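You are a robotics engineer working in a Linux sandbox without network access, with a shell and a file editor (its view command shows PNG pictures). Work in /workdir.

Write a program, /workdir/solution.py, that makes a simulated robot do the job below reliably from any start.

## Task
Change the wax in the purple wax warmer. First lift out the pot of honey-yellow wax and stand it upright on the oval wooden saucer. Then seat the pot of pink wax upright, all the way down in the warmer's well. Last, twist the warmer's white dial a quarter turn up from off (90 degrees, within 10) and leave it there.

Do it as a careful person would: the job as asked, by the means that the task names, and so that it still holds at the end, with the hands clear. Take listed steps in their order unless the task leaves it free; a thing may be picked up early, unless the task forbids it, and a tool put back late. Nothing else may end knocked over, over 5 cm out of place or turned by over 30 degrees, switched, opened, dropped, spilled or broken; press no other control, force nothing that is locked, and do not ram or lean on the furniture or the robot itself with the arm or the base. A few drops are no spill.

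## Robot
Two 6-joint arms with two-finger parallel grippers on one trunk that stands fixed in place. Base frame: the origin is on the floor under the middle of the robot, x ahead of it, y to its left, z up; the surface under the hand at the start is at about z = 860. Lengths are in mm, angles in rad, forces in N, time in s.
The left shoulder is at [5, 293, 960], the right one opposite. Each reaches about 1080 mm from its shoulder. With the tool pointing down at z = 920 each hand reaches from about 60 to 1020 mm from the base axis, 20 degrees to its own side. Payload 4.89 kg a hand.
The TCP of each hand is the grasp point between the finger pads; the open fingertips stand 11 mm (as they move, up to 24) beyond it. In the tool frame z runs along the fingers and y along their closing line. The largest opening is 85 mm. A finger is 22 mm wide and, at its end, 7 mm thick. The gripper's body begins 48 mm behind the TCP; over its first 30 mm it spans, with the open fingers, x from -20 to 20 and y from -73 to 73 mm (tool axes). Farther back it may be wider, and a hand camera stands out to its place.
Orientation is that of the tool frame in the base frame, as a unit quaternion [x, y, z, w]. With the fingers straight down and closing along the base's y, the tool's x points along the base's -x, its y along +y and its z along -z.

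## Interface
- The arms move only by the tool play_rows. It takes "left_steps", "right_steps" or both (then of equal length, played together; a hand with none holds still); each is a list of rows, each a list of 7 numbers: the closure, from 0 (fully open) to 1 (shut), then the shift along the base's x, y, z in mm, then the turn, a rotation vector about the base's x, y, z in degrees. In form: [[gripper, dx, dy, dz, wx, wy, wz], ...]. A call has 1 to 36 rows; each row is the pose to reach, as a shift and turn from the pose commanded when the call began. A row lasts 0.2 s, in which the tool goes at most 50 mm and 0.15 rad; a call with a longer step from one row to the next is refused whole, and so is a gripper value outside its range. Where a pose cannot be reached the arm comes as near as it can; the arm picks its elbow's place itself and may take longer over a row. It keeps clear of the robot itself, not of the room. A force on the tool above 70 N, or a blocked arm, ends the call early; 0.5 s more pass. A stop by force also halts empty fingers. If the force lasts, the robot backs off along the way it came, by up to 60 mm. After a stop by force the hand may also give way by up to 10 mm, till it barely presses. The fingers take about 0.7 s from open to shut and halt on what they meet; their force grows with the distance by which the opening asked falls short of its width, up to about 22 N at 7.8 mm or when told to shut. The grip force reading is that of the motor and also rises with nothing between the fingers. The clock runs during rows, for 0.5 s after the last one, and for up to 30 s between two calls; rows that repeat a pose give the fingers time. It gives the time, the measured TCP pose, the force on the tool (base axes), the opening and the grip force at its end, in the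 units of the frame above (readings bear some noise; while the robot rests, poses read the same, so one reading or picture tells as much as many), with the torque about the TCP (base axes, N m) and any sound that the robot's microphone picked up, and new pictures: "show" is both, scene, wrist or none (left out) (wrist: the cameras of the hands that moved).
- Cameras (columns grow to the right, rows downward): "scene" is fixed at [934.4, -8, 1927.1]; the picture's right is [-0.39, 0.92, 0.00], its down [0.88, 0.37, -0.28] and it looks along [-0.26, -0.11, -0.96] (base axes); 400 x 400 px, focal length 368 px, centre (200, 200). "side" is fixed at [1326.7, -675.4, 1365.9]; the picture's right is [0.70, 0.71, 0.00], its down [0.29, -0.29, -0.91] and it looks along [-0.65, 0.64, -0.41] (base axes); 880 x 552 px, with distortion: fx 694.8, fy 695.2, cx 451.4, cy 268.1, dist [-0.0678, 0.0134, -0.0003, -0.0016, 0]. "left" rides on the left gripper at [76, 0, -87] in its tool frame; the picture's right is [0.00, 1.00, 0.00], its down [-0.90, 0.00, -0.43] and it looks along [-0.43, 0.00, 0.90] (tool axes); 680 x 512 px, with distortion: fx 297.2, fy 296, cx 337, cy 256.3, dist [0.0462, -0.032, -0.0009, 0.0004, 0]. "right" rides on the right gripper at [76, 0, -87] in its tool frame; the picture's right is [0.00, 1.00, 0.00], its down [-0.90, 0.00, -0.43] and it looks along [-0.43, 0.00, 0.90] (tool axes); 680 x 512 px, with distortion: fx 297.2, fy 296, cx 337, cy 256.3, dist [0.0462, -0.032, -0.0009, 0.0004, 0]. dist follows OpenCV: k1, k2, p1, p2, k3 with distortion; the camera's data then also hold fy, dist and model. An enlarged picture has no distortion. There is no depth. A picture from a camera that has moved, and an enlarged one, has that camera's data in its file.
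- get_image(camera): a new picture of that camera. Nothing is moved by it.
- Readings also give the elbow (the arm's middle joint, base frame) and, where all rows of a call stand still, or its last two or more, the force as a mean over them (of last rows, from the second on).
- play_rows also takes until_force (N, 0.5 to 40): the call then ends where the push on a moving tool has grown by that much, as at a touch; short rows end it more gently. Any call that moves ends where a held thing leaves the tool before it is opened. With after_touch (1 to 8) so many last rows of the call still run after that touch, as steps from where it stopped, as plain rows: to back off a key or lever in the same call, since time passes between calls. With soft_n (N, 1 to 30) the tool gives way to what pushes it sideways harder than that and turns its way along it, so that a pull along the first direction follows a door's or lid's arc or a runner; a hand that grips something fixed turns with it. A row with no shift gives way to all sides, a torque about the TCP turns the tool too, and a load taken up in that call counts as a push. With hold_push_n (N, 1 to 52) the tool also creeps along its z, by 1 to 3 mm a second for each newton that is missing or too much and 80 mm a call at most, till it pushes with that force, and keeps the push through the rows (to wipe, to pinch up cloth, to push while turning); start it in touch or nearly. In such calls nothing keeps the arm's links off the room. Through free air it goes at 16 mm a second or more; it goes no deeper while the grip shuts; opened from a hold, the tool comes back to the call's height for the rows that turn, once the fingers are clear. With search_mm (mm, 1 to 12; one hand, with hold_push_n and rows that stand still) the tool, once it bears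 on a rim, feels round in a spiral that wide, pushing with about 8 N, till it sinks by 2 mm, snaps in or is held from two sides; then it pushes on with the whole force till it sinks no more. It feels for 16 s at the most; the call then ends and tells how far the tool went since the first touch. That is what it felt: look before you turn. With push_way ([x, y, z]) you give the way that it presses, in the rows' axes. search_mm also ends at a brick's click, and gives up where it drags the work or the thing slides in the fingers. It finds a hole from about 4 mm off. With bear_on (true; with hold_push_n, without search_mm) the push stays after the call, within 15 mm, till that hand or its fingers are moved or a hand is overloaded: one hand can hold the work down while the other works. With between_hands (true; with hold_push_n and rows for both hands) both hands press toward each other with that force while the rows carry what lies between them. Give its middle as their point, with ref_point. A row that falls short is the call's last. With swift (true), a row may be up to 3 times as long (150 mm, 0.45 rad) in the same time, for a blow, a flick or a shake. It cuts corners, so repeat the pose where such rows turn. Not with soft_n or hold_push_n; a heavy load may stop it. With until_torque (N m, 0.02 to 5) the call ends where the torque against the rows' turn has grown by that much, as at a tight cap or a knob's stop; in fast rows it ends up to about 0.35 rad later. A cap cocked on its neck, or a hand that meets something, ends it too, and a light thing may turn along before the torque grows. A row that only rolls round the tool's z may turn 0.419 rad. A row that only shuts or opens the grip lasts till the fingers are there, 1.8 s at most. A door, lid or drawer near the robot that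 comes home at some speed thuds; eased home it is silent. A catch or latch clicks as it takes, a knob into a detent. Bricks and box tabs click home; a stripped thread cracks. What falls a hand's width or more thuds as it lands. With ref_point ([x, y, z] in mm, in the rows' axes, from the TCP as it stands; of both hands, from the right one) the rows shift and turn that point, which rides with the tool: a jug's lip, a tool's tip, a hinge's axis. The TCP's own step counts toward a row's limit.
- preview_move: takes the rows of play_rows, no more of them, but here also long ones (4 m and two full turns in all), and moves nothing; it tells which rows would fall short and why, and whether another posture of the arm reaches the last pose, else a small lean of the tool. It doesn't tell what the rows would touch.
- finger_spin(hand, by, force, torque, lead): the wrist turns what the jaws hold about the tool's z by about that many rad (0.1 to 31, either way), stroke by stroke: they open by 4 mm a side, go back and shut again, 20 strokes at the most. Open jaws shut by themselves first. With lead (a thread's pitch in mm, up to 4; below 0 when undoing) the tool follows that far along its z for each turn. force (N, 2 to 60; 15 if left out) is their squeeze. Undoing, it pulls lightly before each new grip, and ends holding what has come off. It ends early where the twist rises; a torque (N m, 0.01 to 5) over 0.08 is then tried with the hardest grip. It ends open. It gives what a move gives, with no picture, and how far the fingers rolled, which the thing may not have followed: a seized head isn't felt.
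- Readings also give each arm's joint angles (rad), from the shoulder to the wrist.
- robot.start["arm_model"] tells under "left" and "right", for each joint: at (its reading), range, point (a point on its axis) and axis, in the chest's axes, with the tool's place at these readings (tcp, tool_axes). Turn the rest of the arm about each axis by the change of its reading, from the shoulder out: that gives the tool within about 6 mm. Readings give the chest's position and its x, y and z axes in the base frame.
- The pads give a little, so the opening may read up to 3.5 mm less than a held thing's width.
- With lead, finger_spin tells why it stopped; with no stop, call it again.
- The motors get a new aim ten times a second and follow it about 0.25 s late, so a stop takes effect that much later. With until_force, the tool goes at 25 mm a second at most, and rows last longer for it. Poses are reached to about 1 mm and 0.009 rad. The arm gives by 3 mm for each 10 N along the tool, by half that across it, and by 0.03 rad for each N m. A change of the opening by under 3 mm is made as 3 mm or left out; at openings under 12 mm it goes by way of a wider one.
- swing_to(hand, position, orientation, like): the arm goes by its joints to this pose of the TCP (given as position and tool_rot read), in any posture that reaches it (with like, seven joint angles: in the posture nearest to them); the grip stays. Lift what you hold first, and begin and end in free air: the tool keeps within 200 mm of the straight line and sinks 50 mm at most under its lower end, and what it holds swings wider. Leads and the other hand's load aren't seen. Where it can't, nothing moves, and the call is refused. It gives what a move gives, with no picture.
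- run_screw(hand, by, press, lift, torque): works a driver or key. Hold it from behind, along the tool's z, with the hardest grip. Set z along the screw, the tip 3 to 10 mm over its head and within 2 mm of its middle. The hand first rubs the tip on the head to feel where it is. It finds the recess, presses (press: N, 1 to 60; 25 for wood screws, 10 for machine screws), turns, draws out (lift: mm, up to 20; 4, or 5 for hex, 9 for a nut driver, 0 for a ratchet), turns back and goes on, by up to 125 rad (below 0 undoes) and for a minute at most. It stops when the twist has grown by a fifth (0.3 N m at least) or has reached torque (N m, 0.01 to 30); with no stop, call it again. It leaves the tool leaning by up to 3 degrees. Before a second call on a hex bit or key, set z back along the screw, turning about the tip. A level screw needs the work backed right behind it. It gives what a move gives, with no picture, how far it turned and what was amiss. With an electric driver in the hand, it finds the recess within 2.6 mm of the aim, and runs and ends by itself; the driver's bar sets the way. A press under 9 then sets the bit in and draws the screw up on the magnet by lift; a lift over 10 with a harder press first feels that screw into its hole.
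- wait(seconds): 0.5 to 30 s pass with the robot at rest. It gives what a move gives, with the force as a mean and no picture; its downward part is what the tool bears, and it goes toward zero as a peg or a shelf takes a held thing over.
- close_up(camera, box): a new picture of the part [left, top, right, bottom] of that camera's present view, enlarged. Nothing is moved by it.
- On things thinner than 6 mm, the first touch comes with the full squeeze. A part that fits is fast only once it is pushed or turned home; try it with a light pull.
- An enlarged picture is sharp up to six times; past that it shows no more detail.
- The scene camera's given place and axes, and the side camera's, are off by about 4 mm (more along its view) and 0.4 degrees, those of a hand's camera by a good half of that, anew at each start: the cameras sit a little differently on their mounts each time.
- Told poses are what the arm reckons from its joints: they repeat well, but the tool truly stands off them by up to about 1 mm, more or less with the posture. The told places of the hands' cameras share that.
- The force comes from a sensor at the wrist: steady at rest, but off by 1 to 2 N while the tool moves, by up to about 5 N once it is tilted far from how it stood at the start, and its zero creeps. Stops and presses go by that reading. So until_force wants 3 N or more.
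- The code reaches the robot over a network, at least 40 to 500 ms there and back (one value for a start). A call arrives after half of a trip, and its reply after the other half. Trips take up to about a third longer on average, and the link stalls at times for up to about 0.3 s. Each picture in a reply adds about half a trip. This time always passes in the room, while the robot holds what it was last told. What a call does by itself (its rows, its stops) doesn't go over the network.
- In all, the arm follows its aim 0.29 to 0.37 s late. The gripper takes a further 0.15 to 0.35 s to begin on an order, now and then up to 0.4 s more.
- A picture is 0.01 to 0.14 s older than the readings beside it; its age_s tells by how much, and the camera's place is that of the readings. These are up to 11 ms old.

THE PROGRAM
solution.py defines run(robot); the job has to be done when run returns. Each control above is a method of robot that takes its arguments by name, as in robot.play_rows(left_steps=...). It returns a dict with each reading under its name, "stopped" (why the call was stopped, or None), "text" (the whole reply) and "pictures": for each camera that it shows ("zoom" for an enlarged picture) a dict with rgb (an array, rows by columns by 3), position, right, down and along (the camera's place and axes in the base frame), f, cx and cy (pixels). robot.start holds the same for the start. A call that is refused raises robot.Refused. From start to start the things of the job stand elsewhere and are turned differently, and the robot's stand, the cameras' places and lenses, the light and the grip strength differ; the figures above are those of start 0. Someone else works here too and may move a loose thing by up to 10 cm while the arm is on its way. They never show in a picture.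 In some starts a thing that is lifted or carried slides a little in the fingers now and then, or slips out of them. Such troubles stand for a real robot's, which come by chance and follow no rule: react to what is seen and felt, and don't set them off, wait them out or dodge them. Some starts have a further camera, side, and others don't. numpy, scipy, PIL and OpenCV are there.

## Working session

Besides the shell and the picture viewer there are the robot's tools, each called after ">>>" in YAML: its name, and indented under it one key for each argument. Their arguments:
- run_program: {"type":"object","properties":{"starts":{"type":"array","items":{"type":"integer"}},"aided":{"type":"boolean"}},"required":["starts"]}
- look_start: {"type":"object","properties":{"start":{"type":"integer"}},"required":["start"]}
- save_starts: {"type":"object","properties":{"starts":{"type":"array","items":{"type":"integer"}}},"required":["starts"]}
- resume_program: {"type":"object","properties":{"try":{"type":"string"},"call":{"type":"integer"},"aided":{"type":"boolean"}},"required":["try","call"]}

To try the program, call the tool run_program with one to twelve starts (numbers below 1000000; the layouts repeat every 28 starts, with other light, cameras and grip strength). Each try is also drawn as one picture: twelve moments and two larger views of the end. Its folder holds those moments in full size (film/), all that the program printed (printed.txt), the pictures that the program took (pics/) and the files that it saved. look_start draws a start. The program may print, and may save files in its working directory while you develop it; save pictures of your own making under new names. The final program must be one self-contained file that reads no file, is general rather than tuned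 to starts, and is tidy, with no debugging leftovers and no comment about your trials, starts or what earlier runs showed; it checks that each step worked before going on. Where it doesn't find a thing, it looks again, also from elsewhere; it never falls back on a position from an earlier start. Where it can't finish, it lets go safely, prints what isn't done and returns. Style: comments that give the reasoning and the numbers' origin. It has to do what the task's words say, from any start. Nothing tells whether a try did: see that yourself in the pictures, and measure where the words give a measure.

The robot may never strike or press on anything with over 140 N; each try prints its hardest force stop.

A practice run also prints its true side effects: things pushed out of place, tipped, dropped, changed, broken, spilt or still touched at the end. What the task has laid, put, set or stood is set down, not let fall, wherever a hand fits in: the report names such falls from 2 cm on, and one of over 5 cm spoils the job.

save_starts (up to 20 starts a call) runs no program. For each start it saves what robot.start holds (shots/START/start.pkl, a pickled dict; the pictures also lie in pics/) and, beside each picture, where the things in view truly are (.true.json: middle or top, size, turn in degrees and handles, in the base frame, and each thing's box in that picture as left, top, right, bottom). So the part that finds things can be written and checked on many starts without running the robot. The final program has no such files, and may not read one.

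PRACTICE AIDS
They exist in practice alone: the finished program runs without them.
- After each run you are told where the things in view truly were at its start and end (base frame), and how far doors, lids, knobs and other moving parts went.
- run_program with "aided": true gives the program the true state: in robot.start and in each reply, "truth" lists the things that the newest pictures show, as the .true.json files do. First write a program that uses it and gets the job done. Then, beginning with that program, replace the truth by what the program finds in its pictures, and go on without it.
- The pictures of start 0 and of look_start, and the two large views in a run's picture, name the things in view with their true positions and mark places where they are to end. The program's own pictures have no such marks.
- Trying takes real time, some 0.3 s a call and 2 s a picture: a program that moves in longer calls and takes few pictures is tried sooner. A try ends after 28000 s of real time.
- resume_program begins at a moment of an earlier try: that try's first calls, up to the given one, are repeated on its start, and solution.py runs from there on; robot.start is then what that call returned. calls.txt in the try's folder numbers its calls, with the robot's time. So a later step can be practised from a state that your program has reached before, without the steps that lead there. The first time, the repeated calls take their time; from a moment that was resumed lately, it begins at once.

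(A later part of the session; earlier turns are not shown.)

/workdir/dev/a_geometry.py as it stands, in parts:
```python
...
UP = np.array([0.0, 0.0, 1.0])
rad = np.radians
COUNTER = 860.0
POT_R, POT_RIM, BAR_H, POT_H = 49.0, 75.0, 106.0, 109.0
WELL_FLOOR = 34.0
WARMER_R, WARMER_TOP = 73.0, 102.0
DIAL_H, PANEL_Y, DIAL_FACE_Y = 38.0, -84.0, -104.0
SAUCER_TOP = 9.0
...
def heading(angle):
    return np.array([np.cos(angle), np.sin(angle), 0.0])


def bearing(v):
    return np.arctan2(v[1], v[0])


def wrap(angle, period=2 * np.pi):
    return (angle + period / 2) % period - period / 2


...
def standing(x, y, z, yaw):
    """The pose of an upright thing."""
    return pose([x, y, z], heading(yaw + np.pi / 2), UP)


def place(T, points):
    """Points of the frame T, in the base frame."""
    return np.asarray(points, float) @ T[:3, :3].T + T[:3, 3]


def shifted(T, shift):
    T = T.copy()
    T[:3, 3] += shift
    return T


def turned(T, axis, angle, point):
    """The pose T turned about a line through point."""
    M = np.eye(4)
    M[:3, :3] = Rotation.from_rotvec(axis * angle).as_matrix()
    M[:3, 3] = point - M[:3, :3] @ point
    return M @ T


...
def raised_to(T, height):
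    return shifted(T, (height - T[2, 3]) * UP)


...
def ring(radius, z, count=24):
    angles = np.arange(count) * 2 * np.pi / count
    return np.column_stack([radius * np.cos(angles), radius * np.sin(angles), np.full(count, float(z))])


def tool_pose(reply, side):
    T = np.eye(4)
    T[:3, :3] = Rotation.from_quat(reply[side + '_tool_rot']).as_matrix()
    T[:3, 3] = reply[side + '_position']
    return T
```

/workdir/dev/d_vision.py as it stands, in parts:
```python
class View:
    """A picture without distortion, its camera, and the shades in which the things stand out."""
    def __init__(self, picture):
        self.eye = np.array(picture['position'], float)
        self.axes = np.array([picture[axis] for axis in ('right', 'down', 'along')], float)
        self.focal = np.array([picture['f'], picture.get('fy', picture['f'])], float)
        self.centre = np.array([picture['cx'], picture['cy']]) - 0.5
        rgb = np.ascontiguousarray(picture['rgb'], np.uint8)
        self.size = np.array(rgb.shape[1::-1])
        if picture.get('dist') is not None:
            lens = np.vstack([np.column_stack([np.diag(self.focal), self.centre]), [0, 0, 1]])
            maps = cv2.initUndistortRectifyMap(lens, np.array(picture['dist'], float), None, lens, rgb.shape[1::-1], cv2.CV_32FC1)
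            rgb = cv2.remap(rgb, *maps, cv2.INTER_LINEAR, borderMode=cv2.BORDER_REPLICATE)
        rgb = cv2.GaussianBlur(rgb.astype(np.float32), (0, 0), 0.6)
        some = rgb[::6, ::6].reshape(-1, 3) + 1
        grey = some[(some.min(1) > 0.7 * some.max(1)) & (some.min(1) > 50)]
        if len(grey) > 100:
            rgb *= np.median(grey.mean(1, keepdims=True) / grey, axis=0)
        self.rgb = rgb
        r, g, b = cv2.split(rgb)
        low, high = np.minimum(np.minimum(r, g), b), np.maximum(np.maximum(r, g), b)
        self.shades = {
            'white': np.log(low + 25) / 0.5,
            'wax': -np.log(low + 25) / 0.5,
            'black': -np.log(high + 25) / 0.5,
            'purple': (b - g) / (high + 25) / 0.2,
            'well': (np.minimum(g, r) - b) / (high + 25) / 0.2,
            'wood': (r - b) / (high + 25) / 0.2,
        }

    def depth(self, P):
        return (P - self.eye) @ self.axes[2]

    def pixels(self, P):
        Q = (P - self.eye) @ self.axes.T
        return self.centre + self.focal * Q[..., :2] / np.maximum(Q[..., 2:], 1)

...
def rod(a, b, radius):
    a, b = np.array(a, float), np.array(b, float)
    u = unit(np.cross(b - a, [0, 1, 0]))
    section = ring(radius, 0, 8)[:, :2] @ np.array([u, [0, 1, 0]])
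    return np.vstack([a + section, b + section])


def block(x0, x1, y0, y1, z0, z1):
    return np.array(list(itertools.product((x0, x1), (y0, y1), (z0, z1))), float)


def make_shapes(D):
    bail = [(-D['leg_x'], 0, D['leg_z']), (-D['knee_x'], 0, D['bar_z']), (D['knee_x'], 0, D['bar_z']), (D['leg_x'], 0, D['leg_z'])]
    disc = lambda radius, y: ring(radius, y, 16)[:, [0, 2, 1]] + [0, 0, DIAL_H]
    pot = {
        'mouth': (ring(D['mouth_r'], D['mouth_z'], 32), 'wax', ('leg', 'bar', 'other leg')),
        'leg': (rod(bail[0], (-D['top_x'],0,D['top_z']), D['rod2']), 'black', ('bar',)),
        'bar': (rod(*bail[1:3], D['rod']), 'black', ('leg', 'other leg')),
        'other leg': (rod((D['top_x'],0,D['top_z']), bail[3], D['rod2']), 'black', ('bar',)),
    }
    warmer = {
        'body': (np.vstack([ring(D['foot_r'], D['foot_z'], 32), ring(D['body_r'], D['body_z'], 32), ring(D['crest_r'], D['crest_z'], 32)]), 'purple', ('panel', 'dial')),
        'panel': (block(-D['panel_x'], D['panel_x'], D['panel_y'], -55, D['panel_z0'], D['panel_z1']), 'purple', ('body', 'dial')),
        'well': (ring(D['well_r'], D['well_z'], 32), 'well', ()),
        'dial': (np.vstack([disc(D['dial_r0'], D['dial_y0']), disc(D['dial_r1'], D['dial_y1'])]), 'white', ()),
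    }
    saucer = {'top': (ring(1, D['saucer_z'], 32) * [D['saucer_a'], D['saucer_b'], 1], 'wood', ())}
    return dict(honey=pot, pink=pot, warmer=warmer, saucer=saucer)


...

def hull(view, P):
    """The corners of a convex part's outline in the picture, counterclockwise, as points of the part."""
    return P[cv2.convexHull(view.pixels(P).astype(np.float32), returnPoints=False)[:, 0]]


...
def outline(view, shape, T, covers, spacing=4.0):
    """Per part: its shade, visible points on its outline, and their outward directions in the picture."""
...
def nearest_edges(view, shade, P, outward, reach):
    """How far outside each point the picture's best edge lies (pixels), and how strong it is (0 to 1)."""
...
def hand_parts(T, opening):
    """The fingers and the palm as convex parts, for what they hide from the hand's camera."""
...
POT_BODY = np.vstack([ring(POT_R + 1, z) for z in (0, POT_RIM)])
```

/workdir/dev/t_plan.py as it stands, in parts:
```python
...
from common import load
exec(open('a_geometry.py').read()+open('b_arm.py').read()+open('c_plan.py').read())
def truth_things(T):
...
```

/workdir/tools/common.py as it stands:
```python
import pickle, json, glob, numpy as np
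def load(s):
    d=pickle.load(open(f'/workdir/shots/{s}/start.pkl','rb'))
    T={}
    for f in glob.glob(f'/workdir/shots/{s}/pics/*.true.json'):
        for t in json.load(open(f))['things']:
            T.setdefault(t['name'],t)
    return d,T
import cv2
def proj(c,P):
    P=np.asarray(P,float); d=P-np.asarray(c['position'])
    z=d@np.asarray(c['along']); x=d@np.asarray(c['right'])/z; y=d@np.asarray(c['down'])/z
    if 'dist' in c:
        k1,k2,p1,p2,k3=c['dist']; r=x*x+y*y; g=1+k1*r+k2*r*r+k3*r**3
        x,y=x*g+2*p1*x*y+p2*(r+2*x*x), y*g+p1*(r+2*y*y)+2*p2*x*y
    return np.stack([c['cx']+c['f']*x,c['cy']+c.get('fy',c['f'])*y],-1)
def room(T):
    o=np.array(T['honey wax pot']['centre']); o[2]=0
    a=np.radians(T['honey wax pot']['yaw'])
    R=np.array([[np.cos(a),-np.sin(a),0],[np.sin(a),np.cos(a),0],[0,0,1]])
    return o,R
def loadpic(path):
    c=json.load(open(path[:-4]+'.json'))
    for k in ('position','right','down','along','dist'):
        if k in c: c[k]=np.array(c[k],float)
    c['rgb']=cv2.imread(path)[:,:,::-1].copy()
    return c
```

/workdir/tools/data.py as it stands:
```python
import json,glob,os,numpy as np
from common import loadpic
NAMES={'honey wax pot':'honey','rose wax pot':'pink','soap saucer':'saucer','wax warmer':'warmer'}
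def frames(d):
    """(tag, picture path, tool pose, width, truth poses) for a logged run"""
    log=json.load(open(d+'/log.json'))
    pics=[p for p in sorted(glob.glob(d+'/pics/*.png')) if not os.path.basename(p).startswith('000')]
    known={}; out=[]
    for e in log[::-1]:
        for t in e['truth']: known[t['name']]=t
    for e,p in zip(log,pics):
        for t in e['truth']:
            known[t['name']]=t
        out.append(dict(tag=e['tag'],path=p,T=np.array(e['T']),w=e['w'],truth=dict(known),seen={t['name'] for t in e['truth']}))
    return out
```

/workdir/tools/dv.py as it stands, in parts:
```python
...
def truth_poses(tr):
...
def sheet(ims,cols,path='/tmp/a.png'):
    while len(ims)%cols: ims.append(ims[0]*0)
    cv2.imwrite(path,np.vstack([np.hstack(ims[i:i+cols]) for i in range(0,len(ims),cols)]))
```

View /tmp/a.png

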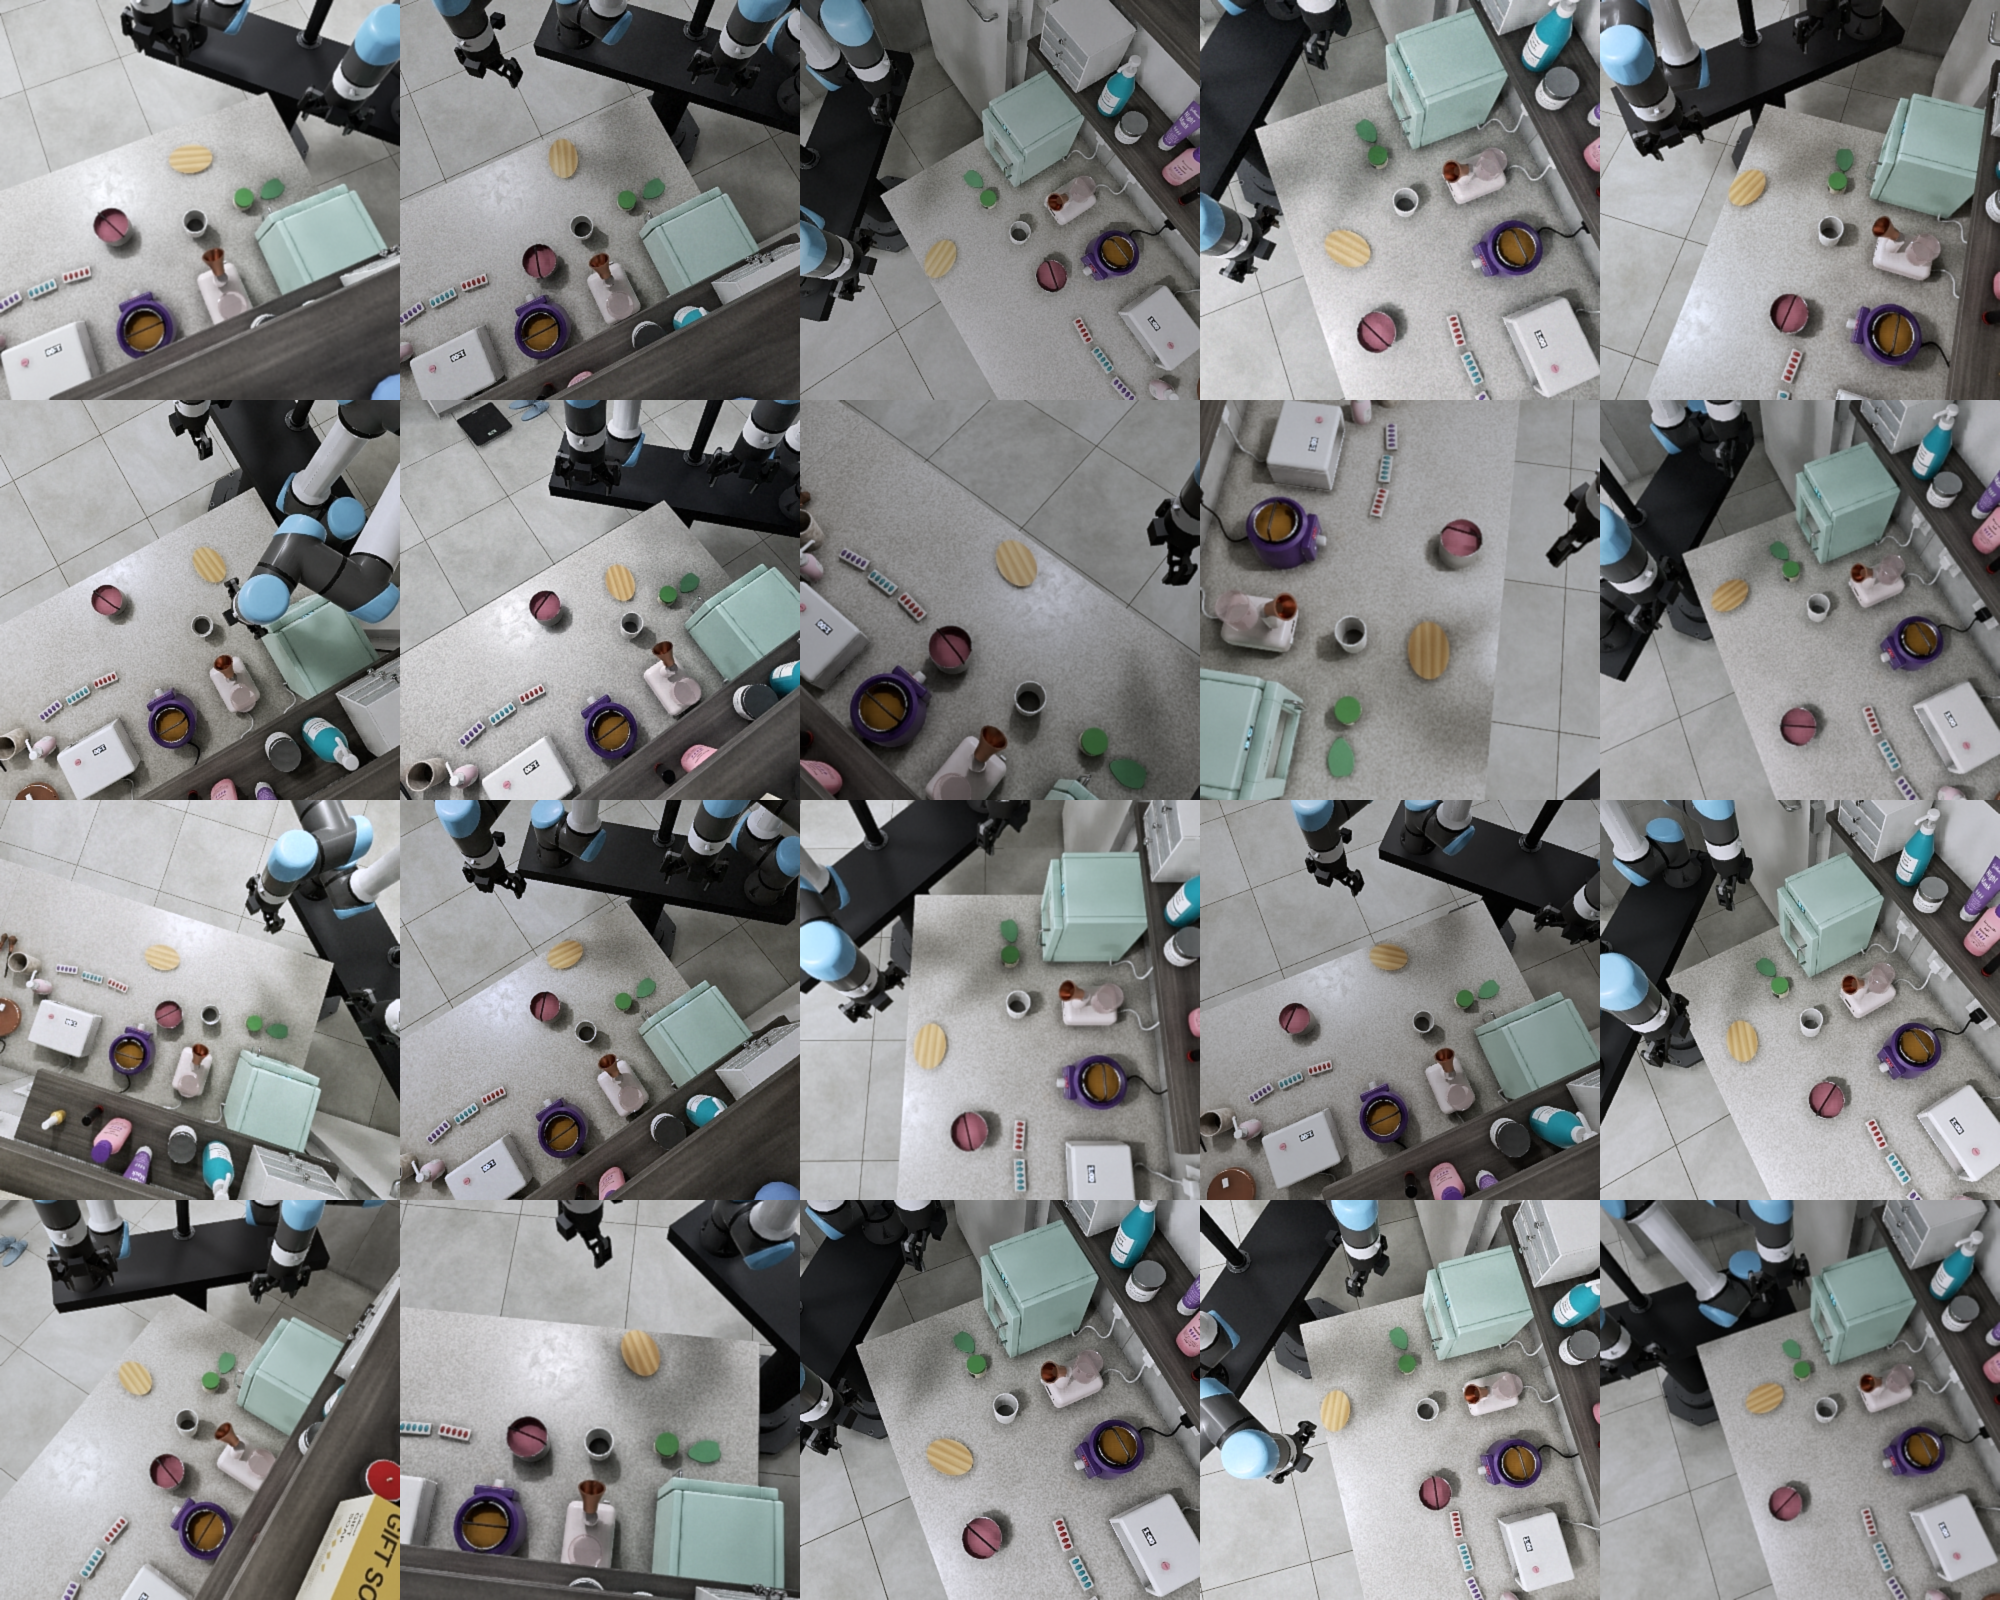

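```bash
cd /workdir/dev; python - <<'E'
s=open('d_vision.py').read()
a=s.index('def make_shapes'); b=s.index('def hull')
s=s[:a]+'''def disc(radius, y):
    return ring(radius, y, 16)[:, [0, 2, 1]] + [0, 0, DIAL_H]


POT = {
    'mouth': (ring(47, POT_RIM, 32), 'wax', ('bar', 'leg', 'other leg')),
    'bar': (rod((-35, 0, BAR_H), (35, 0, BAR_H), 2.6), 'black', None),
    'leg': (rod((-47, 0, 76), (-41, 0, 101), 2.6), 'black', None),
    'other leg': (rod((47, 0, 76), (41, 0, 101), 2.6), 'black', None),
}
WARMER = {
    'body': (np.vstack([ring(73.4, 4, 32), ring(69.5, 99.5, 32), ring(61.5, 105, 32)]), 'purple', ('panel', 'dial')),
    'panel': (block(-42, 42, -82.7, -55, 11.5, 88.5), 'purple', ('body', 'dial')),
    'well': (ring(52, 99, 32), 'well', ()),
    'dial': (np.vstack([disc(13.7, -84.5), disc(12, -103)]), 'white', ()),
}
SAUCER = {'top': (ring(1, 10, 32) * [67, 47, 1], 'wood', ())}
SHAPES = {'honey': POT, 'pink': POT, 'warmer': WARMER, 'saucer': SAUCER}


'''.replace("'black', None","'black', ()")+s[b:]
s=s.replace("        self.rgb = rgb\n","        self.rgb = rgb\n        self.hsv = cv2.cvtColor(rgb, cv2.COLOR_RGB2HSV)\n")
s+='''

COLOURS = {
    'honey': (33, 9, 0.55, 1.0, POT_RIM, 6900),
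    'pink': (346, 12, 0.24, 0.65, POT_RIM, 6900),
    'warmer': (265, 18, 0.2, 1.0, 80, 20000),
    'saucer': (39, 10, 0.16, 0.55, SAUCER_TOP, 9900),
}


def spots(view, name, floor):
    """Poses, the likeliest first, of patches that have the colour and about the size of a thing on this floor."""
    hue, spread, palest, richest, height, area = COLOURS[name]
    h, s, v = cv2.split(view.hsv)
    coloured = (np.abs(wrap(h - hue, 360)) < spread) & (s > palest) & (s < richest) & (v > 20)
    cell, low = 4.0, np.array([100.0, -1200.0])
    grid = np.stack(np.meshgrid(np.arange(330), np.arange(600), [0]), axis=-1)[:, :, 0] * cell + [*low, floor + height]
    uv = view.pixels(grid).astype(np.float32)
    plan = cv2.remap(coloured.astype(np.uint8), uv, None, cv2.INTER_NEAREST) & (view.depth(grid) > 30)
    plan = cv2.morphologyEx(plan, cv2.MORPH_OPEN, np.ones((2, 2), np.uint8), anchor=(0, 0))
    plan = cv2.morphologyEx(plan, cv2.MORPH_CLOSE, np.ones((5, 5), np.uint8))
    found = []
    for contour in cv2.findContours(plan, cv2.RETR_EXTERNAL, cv2.CHAIN_APPROX_SIMPLE)[0]:
        m = cv2.moments(cv2.convexHull(contour))
        share = m['m00'] * cell ** 2 / area
        if 0.2 < share < 3:
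            x, y = low + cell * np.array([m['m10'], m['m01']]) / m['m00']
            found.append((abs(np.log(share)), standing(x, y, floor, np.arctan2(2 * m['mu11'], m['mu20'] - m['mu02']) / 2)))
    return [T for _, T in sorted(found, key=lambda spot: spot[0])[:4]]


def fit(view, name, guess, covers, leeway, upright=True):
    """The pose near guess (within leeway mm) at which the thing's outline lies on the picture's edges, and
    the share of the visible outline that then does."""
    shape, T, moved = SHAPES[name], guess, np.zeros(6)
    middle = np.array([0, 0, COLOURS[name][4]])
    distance = view.depth(place(T, middle))
    if distance < 50:
        return T, 0.0
    scale = view.focal[0] / distance
    doubt = np.array([50, 50, max(3, distance / 100), 0.004, 0.004, 1] if upright else [50, 50, 50, 0.5, 0.5, 1])
    for reach in np.maximum(np.array([leeway, leeway, leeway / 2, leeway / 4, 1.5, 1.5, 1.5]) * scale, 2.5):
        edges = outline(view, shape, T, covers)
        if sum(len(P) for _, P, _ in edges.values()) < 25:
            return T, 0.0
        P, outward = (np.vstack([edge[k] for edge in edges.values()]) for k in (1, 2))
        offset, strength = np.hstack([nearest_edges(view, *edge, reach) for edge in edges.values()])
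        flat = (view.pixels(P) - view.centre) / view.focal
        pull = np.column_stack([outward, -np.sum(outward * flat, 1)]) @ view.axes * (view.focal[0] / view.depth(P))[:, None]
        pivot = place(T, middle)
        slopes = np.hstack([pull, np.cross(P - pivot, pull)])
        step = np.zeros(6)
        for softness in (reach, reach / 2, reach / 4):
            weights = 0.2 * strength ** 2 / (1 + ((offset - slopes @ step) / softness) ** 2) ** 2
            step = np.linalg.solve(slopes.T * weights @ slopes + np.diag(doubt ** -2.0), slopes.T * weights @ offset - moved / doubt ** 2)
        T = shifted(turned(T, step[3:], 1, pivot), step[:3])
        moved += step
    hits = np.minimum(2 * strength, 1) * (np.abs(offset - slopes @ step) < max(1.0, 0.8 * scale))
    return T, hits.mean()


def search(view, name, guesses, covers, upright=True):
    """The best fit from the given places, whatever the thing's heading."""
    turns = {'warmer': range(0, 360, 20), 'saucer': range(0, 180, 45)}.get(name, range(0, 180, 20))
    fits = [fit(view, name, turned(T, T[:3, 2], rad(angle), T[:3, 3]), covers, 16 if name == 'warmer' else 10, upright) for T in guesses for angle in turns]
    return max(fits, key=lambda found: found[1], default=(None, 0.0))
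'''
open('d_vision.py','w').write(s)
s=open('a_geometry.py').read()
s=s.replace("49.0, 75.0, 106.0, 109.0","49.0, 76.0, 106.0, 109.0").replace("73.0, 102.0","73.0, 105.0")
open('a_geometry.py','w').write(s)
E
cat > /tmp/t.py <<'E'
exec(open('/workdir/tools/dv.py').read())
import time
np.set_printoptions(precision=2,suppress=True,linewidth=170)
def err(n,T,G):
    return np.r_[(T-G)[:3,3],np.degrees(wrap(bearing(T[:3,0])-bearing(G[:3,0]),2*np.pi if n=='warmer' else np.pi))]
R={}; t0=time.time()
for s in range(40):
    d,T=load(s); th=truth_poses(T)
    if 'warmer' not in th: th['warmer']=raised_to(th['honey'],860)
    for cam in ('scene','side'):
        if cam in d['pictures']:
            v=View(d['pictures'][cam])
            for n in th:
                sp=spots(v,n,894 if n=='honey' else 860)
                res=[search(v,n,[g],[]) for g in sp]
                good=[(i,r) for i,r in enumerate(res) if np.linalg.norm((r[0]-th[n])[:2,3])<40]
                bad=max([r[1] for r in res if np.linalg.norm((r[0]-th[n])[:2,3])>=40],default=0)
                if not good: print(s,cam,n,'missing',len(sp),round(bad,2)); continue
                i,(Tf,sc)=max(good,key=lambda g:g[1][1])
                e=err(n,Tf,th[n]); R.setdefault((cam,n),[]).append(np.r_[e,sc,bad,i,np.linalg.norm((sp[i]-th[n])[:2,3])])
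                if abs(e[3])>8 and cam=='scene': print(s,cam,n,e,sc)
print(time.time()-t0)
for k in sorted(R):
    a=np.array(R[k]); print(k,len(a),'rms',np.sqrt((a[:,:4]**2).mean(0)),'max',abs(a[:,:4]).max(0),'score',np.percentile(a[:,4],[0,10,50]),'false',a[:,5].max().round(2),'rank',a[:,6].max(),'spot',a[:,7].max().round())
E
python /tmp/t.py
```

```text
2 side warmer missing 1 0.25
4 side warmer missing 1 0.2
5 side honey missing 0 0
8 side honey missing 0 0
12 side warmer missing 1 0.29
17 side honey missing 0 0
19 side honey missing 0 0
24 side honey missing 0 0
26 side honey missing 0 0
27 side honey missing 0 0
27 side warmer missing 1 0.27
29 side honey missing 0 0
31 side warmer missing 1 0.22
32 side warmer missing 1 0.23
34 side honey missing 0 0
39 side warmer missing 1 0.21
29.763690948486328
('scene', 'honey') 40 rms [5.85 3.56 2.75 1.7 ] max [17.45  7.39  4.6   4.93] score [0.53 0.61 0.73] false 0.0 rank 0.0 spot 16.0
('scene', 'pink') 40 rms [5.19 3.72 1.85 0.69] max [13.21  8.98  4.85  1.63] score [0.73 0.76 0.85] false 0.55 rank 1.0 spot 14.0
('scene', 'saucer') 40 rms [6.03 4.87 3.39 1.58] max [17.06 13.17  8.96  4.02] score [0.92 0.99 1.  ] false 0.47 rank 0.0 spot 16.0
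('scene', 'warmer') 40 rms [5.8  3.67 5.34 0.74] max [17.27  8.59 10.8   3.22] score [0.67 0.86 0.91] false 0.35 rank 0.0 spot 26.0
('side', 'honey') 31 rms [ 6.39 10.06  6.95  0.69] max [13.82 21.33 11.4   2.1 ] score [0.71 0.83 0.87] false 0.39 rank 1.0 spot 50.0
('side', 'pink') 40 rms [3.93 3.57 2.57 0.72] max [7.63 9.91 6.83 1.66] score [0.72 0.86 0.9 ] false 0.39 rank 0.0 spot 32.0
('side', 'saucer') 40 rms [15.78 17.61  8.24  3.41] max [31.94 36.88 13.32  7.6 ] score [0.64 0.82 0.98] false 0.76 rank 1.0 spot 50.0
('side', 'warmer') 33 rms [ 6.79  7.62 10.4  79.13] max [ 16.98  28.06  23.68 179.6 ] score [0.25 0.31 0.54] false 0.0 rank 0.0 spot 90.0
```

```bash
cd /workdir/dev; cat >> d_vision.py <<'E'


def covers_over(view, name, things, hand):
    """Outlines of what stands between the camera and a thing: the hand's parts and nearer pots."""
    parts = list(hand)
    for other in ('honey', 'pink'):
        if other != name and other in things and name in things:
            pot = things[other]
            if np.linalg.norm(place(pot, [0, 0, POT_RIM]) - view.eye) < np.linalg.norm(place(things[name], [0, 0, COLOURS[name][4]]) - view.eye) + 20:
                body = place(pot, POT_BODY)
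                if 'warmer' in things and np.linalg.norm((pot - things['warmer'])[:2, 3]) < 20:
                    body[:, 2] = np.maximum(body[:, 2], COUNTER + WARMER_TOP)
                parts += [body, *(place(pot, POT[part][0]) for part in POT['mouth'][2])]
    return [view.pixels(hull(view, part)) for part in parts if view.depth(part).max() > 30]
E
cat > /tmp/t.py <<'E'
exec(open('/workdir/tools/dv.py').read())
import time
np.set_printoptions(precision=2,suppress=True,linewidth=190)
def err(n,T,G):
    return np.r_[(T-G)[:3,3],np.degrees(wrap(bearing(T[:3,0])-bearing(G[:3,0]),2*np.pi if n=='warmer' else np.pi)),np.degrees(np.arccos(T[2,2]))]
rng=np.random.default_rng(0); R={}; D={}
cases=[('zoom warmer','warmer'),('zoom warmer','honey'),('zoom pink','pink'),('zoom saucer','saucer'),('honey view','warmer'),('honey view','honey'),('honey pre','honey'),('honey pre','warmer'),('honey lifted','warmer'),('honey over','saucer'),('honey low','saucer'),('honey released','honey'),('honey released','saucer'),('pink view','pink'),('pink pre','pink'),('pink over','warmer'),('pink low','warmer'),('pink released','pink'),('pink released','warmer'),('dial far','warmer'),('dial pre','warmer'),('end','warmer')]
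held=[(n+' '+t,n) for n in('honey','pink') for t in('shut','lifted','over','low','down')]
for s in (1,2,3,5,7,10,11,22):
    for f in frames(f'/workdir/runs/005_start{s}'):
        if s==22 and f['tag']=='pink over': continue
        v=View(loadpic(f['path'])); th=truth_poses(f['truth']); hand=[] if 'zoom' in f['tag'] else hand_parts(f['T'],f['w']); got={}
        for tag,n in cases+held:
            if tag!=f['tag']: continue
            cov=covers_over(v,n,th,hand); inhand=(tag,n) in held
            for k in range(6):
                a=rng.uniform(0,7)
                if inhand: g=shifted(th[n],(-10,-5,0,3,5,10)[k]*f['T'][:3,2])
                else: g=shifted(turned(th[n],UP,rad(rng.uniform(-5,5)),th[n][:3,3]),heading(a)*12)
                t0=time.time(); T,sc=fit(v,n,g,cov,15,not inhand); t0=time.time()-t0
                R.setdefault((tag,n),[]).append(np.r_[err(n,T,th[n]),sc,t0,s]); got.setdefault(n,[]).append((T-th[n])[:3,3])
        if f['tag'] in('pink over','pink low'): D.setdefault(f['tag'],[]).append(np.median(got['pink'],0)-np.median(got['warmer'],0))
for k in R:
    a=np.array(R[k]); bad=np.linalg.norm(a[:,:3],axis=1)>7; g=a[~bad]
    print('%-28s'%' '.join(k),'rms',np.sqrt((g[:,:5]**2).mean(0)).round(1),'max',abs(g[:,:5]).max(0).round(1),'score',np.percentile(g[:,5],[0,50]),'bad',bad.sum(),np.sort(a[bad,5])[-3:],set(a[bad,7].astype(int).tolist()),'%.0fms'%(1000*a[:,6].mean()))
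for k in D: print(k,np.array(D[k]).round(1).tolist())
E
python /tmp/t.py
```

```text
zoom warmer warmer           rms [0.7 3.8 4.7 0.2 0. ] max [1.  4.4 5.6 0.3 0. ] score [0.84 0.88] bad 36 [0.92 0.92 0.92] {2, 5, 7, 10, 11, 22} 13ms
zoom warmer honey            rms [4.1 3.2 1.3 3.9 0. ] max [ 6.9  5.3  2.6 17.1  0. ] score [0.22 0.9 ] bad 14 [0.9  0.9  0.91] {2, 7, 10, 11, 22} 8ms
zoom pink pink               rms [3.3 3.6 2.3 0.3 0. ] max [5.4 6.2 3.7 0.5 0. ] score [0.76 0.84] bad 18 [0.86 0.86 0.86] {11, 22, 7} 9ms/tmp/t.py:5: RuntimeWarning: invalid value encountered in arccos
  return np.r_[(T-G)[:3,3],np.degrees(wrap(bearing(T[:3,0])-bearing(G[:3,0]),2*np.pi if n=='warmer' else np.pi)),np.degrees(np.arccos(T[2,2]))]
/tmp/t.py:25: RuntimeWarning: Mean of empty slice.
  print('%-28s'%' '.join(k),'rms',np.sqrt((g[:,:5]**2).mean(0)).round(1),'max',abs(g[:,:5]).max(0).round(1),'score',np.percentile(g[:,5],[0,50]),'bad',bad.sum(),np.sort(a[bad,5])[-3:],set(a[bad,7].astype(int).tolist()),'%.0fms'%(1000*a[:,6].mean()))
numpy/_core/_methods.py:136: RuntimeWarning: invalid value encountered in divide
  ret = um.true_divide(
Traceback (most recent call last):
  File "/tmp/t.py", line 25, in <module>
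    print('%-28s'%' '.join(k),'rms',np.sqrt((g[:,:5]**2).mean(0)).round(1),'max',abs(g[:,:5]).max(0).round(1),'score',np.percentile(g[:,5],[0,50]),'bad',bad.sum(),np.sort(a[bad,5])[-3:],set(a[bad,7].astype(int).tolist()),'%.0fms'%(1000*a[:,6].mean()))
                                                                                 ~~~~~~~~~~~~~~~~^^^
ValueError: zero-size array to reduction operation maximum which has no identity
```

```bash
cd /workdir/dev; sed -i 's/bad=np.linalg.norm(a\[:,:3\],axis=1)>7/bad=np.linalg.norm(a[:,:3],axis=1)>(22 if "zoom" in k[0] else 7)/; s/np.arccos(T\[2,2\])/np.arccos(min(T[2,2],1))/' /tmp/t.py; python /tmp/t.py
```

```text
zoom warmer warmer           rms [4.3 3.3 7.8 0.2 0. ] max [ 6.9  6.1 16.   0.3  0.1] score [0.81 0.89] bad 0 [] set() 14ms
zoom warmer honey            rms [4.5 3.3 3.6 4.3 0. ] max [10.4  7.4  8.4 17.1  0. ] score [0.22 0.9 ] bad 0 [] set() 8ms
zoom pink pink               rms [4.4 3.4 4.5 0.4 0. ] max [7.4 6.2 9.4 0.7 0. ] score [0.76 0.84] bad 0 [] set() 10ms
zoom saucer saucer           rms [5.3 5.  9.8 0.4 0. ] max [ 7.9  8.8 13.8  0.6  0. ] score [0.96 1.  ] bad 0 [] set() 4ms
honey view warmer            rms [2.6 2.2 1.9 0.2 0.1] max [4.7 3.3 3.  0.5 0.1] score [0.82 0.92] bad 0 [] set() 18ms
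honey view honey             rms [2.3 2.1 1.2 0.9 0. ] max [3.8 3.3 3.1 5.1 0. ] score [0.42 0.89] bad 0 [] set() 13ms
honey pre honey              rms [2.2 2.  1.3 0.6 0. ] max [3.9 5.6 2.8 0.9 0. ] score [0.34 0.9 ] bad 6 [0.4  0.42 0.45] {11, 3, 7} 13ms
honey pre warmer             rms [2.4 2.  1.8 0.5 0.1] max [4.3 4.1 3.2 1.5 0.1] score [0.51 0.89] bad 3 [0.27 0.28 0.34] {3, 7} 17ms
honey shut honey             rms [2.9 2.  1.8 1.  1.9] max [5.6 3.5 2.5 2.3 4.8] score [0.82 0.86] bad 6 [0.83 0.83 0.83] {22} 11ms
honey lifted warmer          rms [2.8 1.9 2.1 1.7 0. ] max [ 4.5  3.1  3.5 10.9  0.1] score [0.72 0.83] bad 0 [] set() 16ms
honey lifted honey           rms [2.1 2.  1.9 1.  1.3] max [3.3 4.2 3.1 2.8 2.9] score [0.79 0.86] bad 1 [0.83] {22} 11ms
honey over saucer            rms [2.4 2.5 0.5 1.6 0. ] max [3.7 4.9 1.  3.1 0. ] score [0.86 0.99] bad 0 [] set() 5ms
honey over honey             rms [2.2 1.6 2.4 1.  1.6] max [4.8 2.6 3.9 2.7 4.6] score [0.81 0.88] bad 2 [0.76 0.76] {2} 11ms
honey low saucer             rms [2.1 2.  1.2 2.1 0. ] max [3.9 4.9 5.6 9.9 0. ] score [0. 1.] bad 13 [0. 0. 0.] {1, 2, 3, 5, 7, 11, 22} 3ms
honey low honey              rms [2.  1.5 2.1 0.8 1.5] max [3.5 2.7 4.1 2.6 3.3] score [0.79 0.87] bad 0 [] set() 11ms
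honey down honey             rms [2.  1.4 1.9 0.8 1.1] max [3.6 2.3 3.1 1.8 2.8] score [0.79 0.87] bad 1 [0.81] {2} 12ms
honey released honey         rms [2.  2.4 1.4 0.5 0. ] max [3.8 4.3 2.4 1.  0. ] score [0.78 0.83] bad 0 [] set() 12ms
honey released saucer        rms [2.6 2.6 0.6 1.7 0. ] max [4.3 5.2 1.  3.7 0. ] score [0. 1.] bad 14 [0.   0.   0.36] {1, 2, 5, 7, 10, 22} 3ms
pink view pink               rms [2.5 2.3 1.1 0.4 0. ] max [4.9 3.3 1.8 0.7 0. ] score [0.76 0.84] bad 0 [] set() 13ms
pink pre pink                rms [2.5 2.3 1.4 0.4 0. ] max [5.1 4.7 2.5 0.8 0. ] score [0.75 0.86] bad 0 [] set() 12ms
pink shut pink               rms [3.  2.9 2.  0.8 1.4] max [4.8 6.4 3.  2.2 4.6] score [0.67 0.88] bad 1 [0.75] {1} 12ms
pink lifted pink             rms [3.1 2.9 2.2 1.2 2.1] max [5.1 5.2 3.4 3.7 4.1] score [0.73 0.88] bad 3 [0.64 0.79 0.9 ] {10, 3, 7} 12ms
pink over warmer             rms [2.4 2.4 1.2 3.  0.1] max [ 5.9  4.5  1.9 11.1  0.1] score [0.26 0.78] bad 1 [0.27] {1} 16ms
pink over pink               rms [3.2 2.2 1.8 1.5 2. ] max [6.1 5.9 3.3 4.  4.5] score [0.73 0.85] bad 1 [0.83] {1} 11ms
pink low warmer              rms [2.5 2.  1.3 5.6 0.1] max [ 6.8  4.   2.1 13.9  0.1] score [0.27 0.8 ] bad 8 [0.43 0.43 0.43] {1, 11} 16ms
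pink low pink                rms [2.7 1.5 1.8 1.1 2. ] max [5.7 4.5 3.  2.2 4. ] score [0.7  0.86] bad 4 [0.72 0.83 0.83] {1, 7} 11ms
pink down pink               rms [2.4 3.8 2.2 1.4 3.6] max [4.1 5.8 3.1 2.5 5.8] score [0.7  0.74] bad 27 [0.75 0.75 0.75] {2, 3, 5, 7, 10, 11} 11ms
pink released pink           rms [2.3 2.1 0.8 1.5 0. ] max [3.5 4.1 2.4 7.9 0. ] score [0.47 0.85] bad 6 [0.27 0.27 0.27] {2, 11} 12ms
pink released warmer         rms [2.5 2.5 1.5 1.9 0.1] max [3.5 4.5 2.2 4.9 0.1] score [0.7  0.88] bad 0 [] set() 16ms
dial far warmer              rms [1.6 2.1 2.6 1.2 0. ] max [4.  4.1 4.7 7.3 0. ] score [0.37 0.74] bad 0 [] set() 16ms
dial pre warmer              rms [2.6 2.2 1.9 1.2 0. ] max [6.  3.8 3.3 8.  0. ] score [0.23 0.48] bad 5 [0.12 0.24 0.28] {2, 3, 5} 16ms
end warmer                   rms [1.6 1.8 2.2 0.4 0. ] max [2.4 2.9 4.5 0.7 0. ] score [0.58 0.79] bad 0 [] set() 17ms
pink over [[3.2, 4.6, -1.1], [-2.0, 0.4, 2.2], [-1.6, 3.8, -0.4], [0.0, -0.8, 0.4], [-0.7, 3.8, -0.3], [1.2, 1.7, 0.2], [1.6, -2.0, 0.6]]
pink low [[-5.2, 5.0, -2.5], [-1.3, 1.0, 1.7], [-0.8, 4.6, -0.5], [-0.3, 0.3, -0.2], [-1.8, 2.9, 1.1], [0.9, 1.4, 0.4], [-1.6, -6.1, 1.0]]
```

```bash
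cd /workdir/dev; cat > /tmp/t.py <<'E'
exec(open('/workdir/tools/dv.py').read())
ims=[]
for s in (1,2,3,5,7,11):
    d,T=load(s); v=View(d['pictures']['right']); Tt=tool_pose(d,'right')
    im=(255*(np.clip(v.rgb,0,255)/255)**0.6).astype(np.uint8)[:,:,::-1]
    im=cv2.resize(im,None,fx=4,fy=4,interpolation=cv2.INTER_CUBIC)
    for sg in(-1,1):
        p=place(Tt,block(-11,11,sg*42.6,sg*49.8,-26,11))
        cv2.polylines(im,[np.round((v.pixels(hull(v,p))+.5)*4-.5).astype(np.int32)],True,(0,255,0),1)
    ims.append(np.hstack([im[280*4:440*4,130*4:250*4],im[280*4:440*4,425*4:545*4]]))
sheet(ims,2)
E
python /tmp/t.py; python -c "
import cv2; a=cv2.imread('/tmp/a.png'); cv2.imwrite('/tmp/a.png',cv2.resize(a,None,fx=.7,fy=.7,interpolation=cv2.INTER_AREA))"
```

```text
(no output)
```

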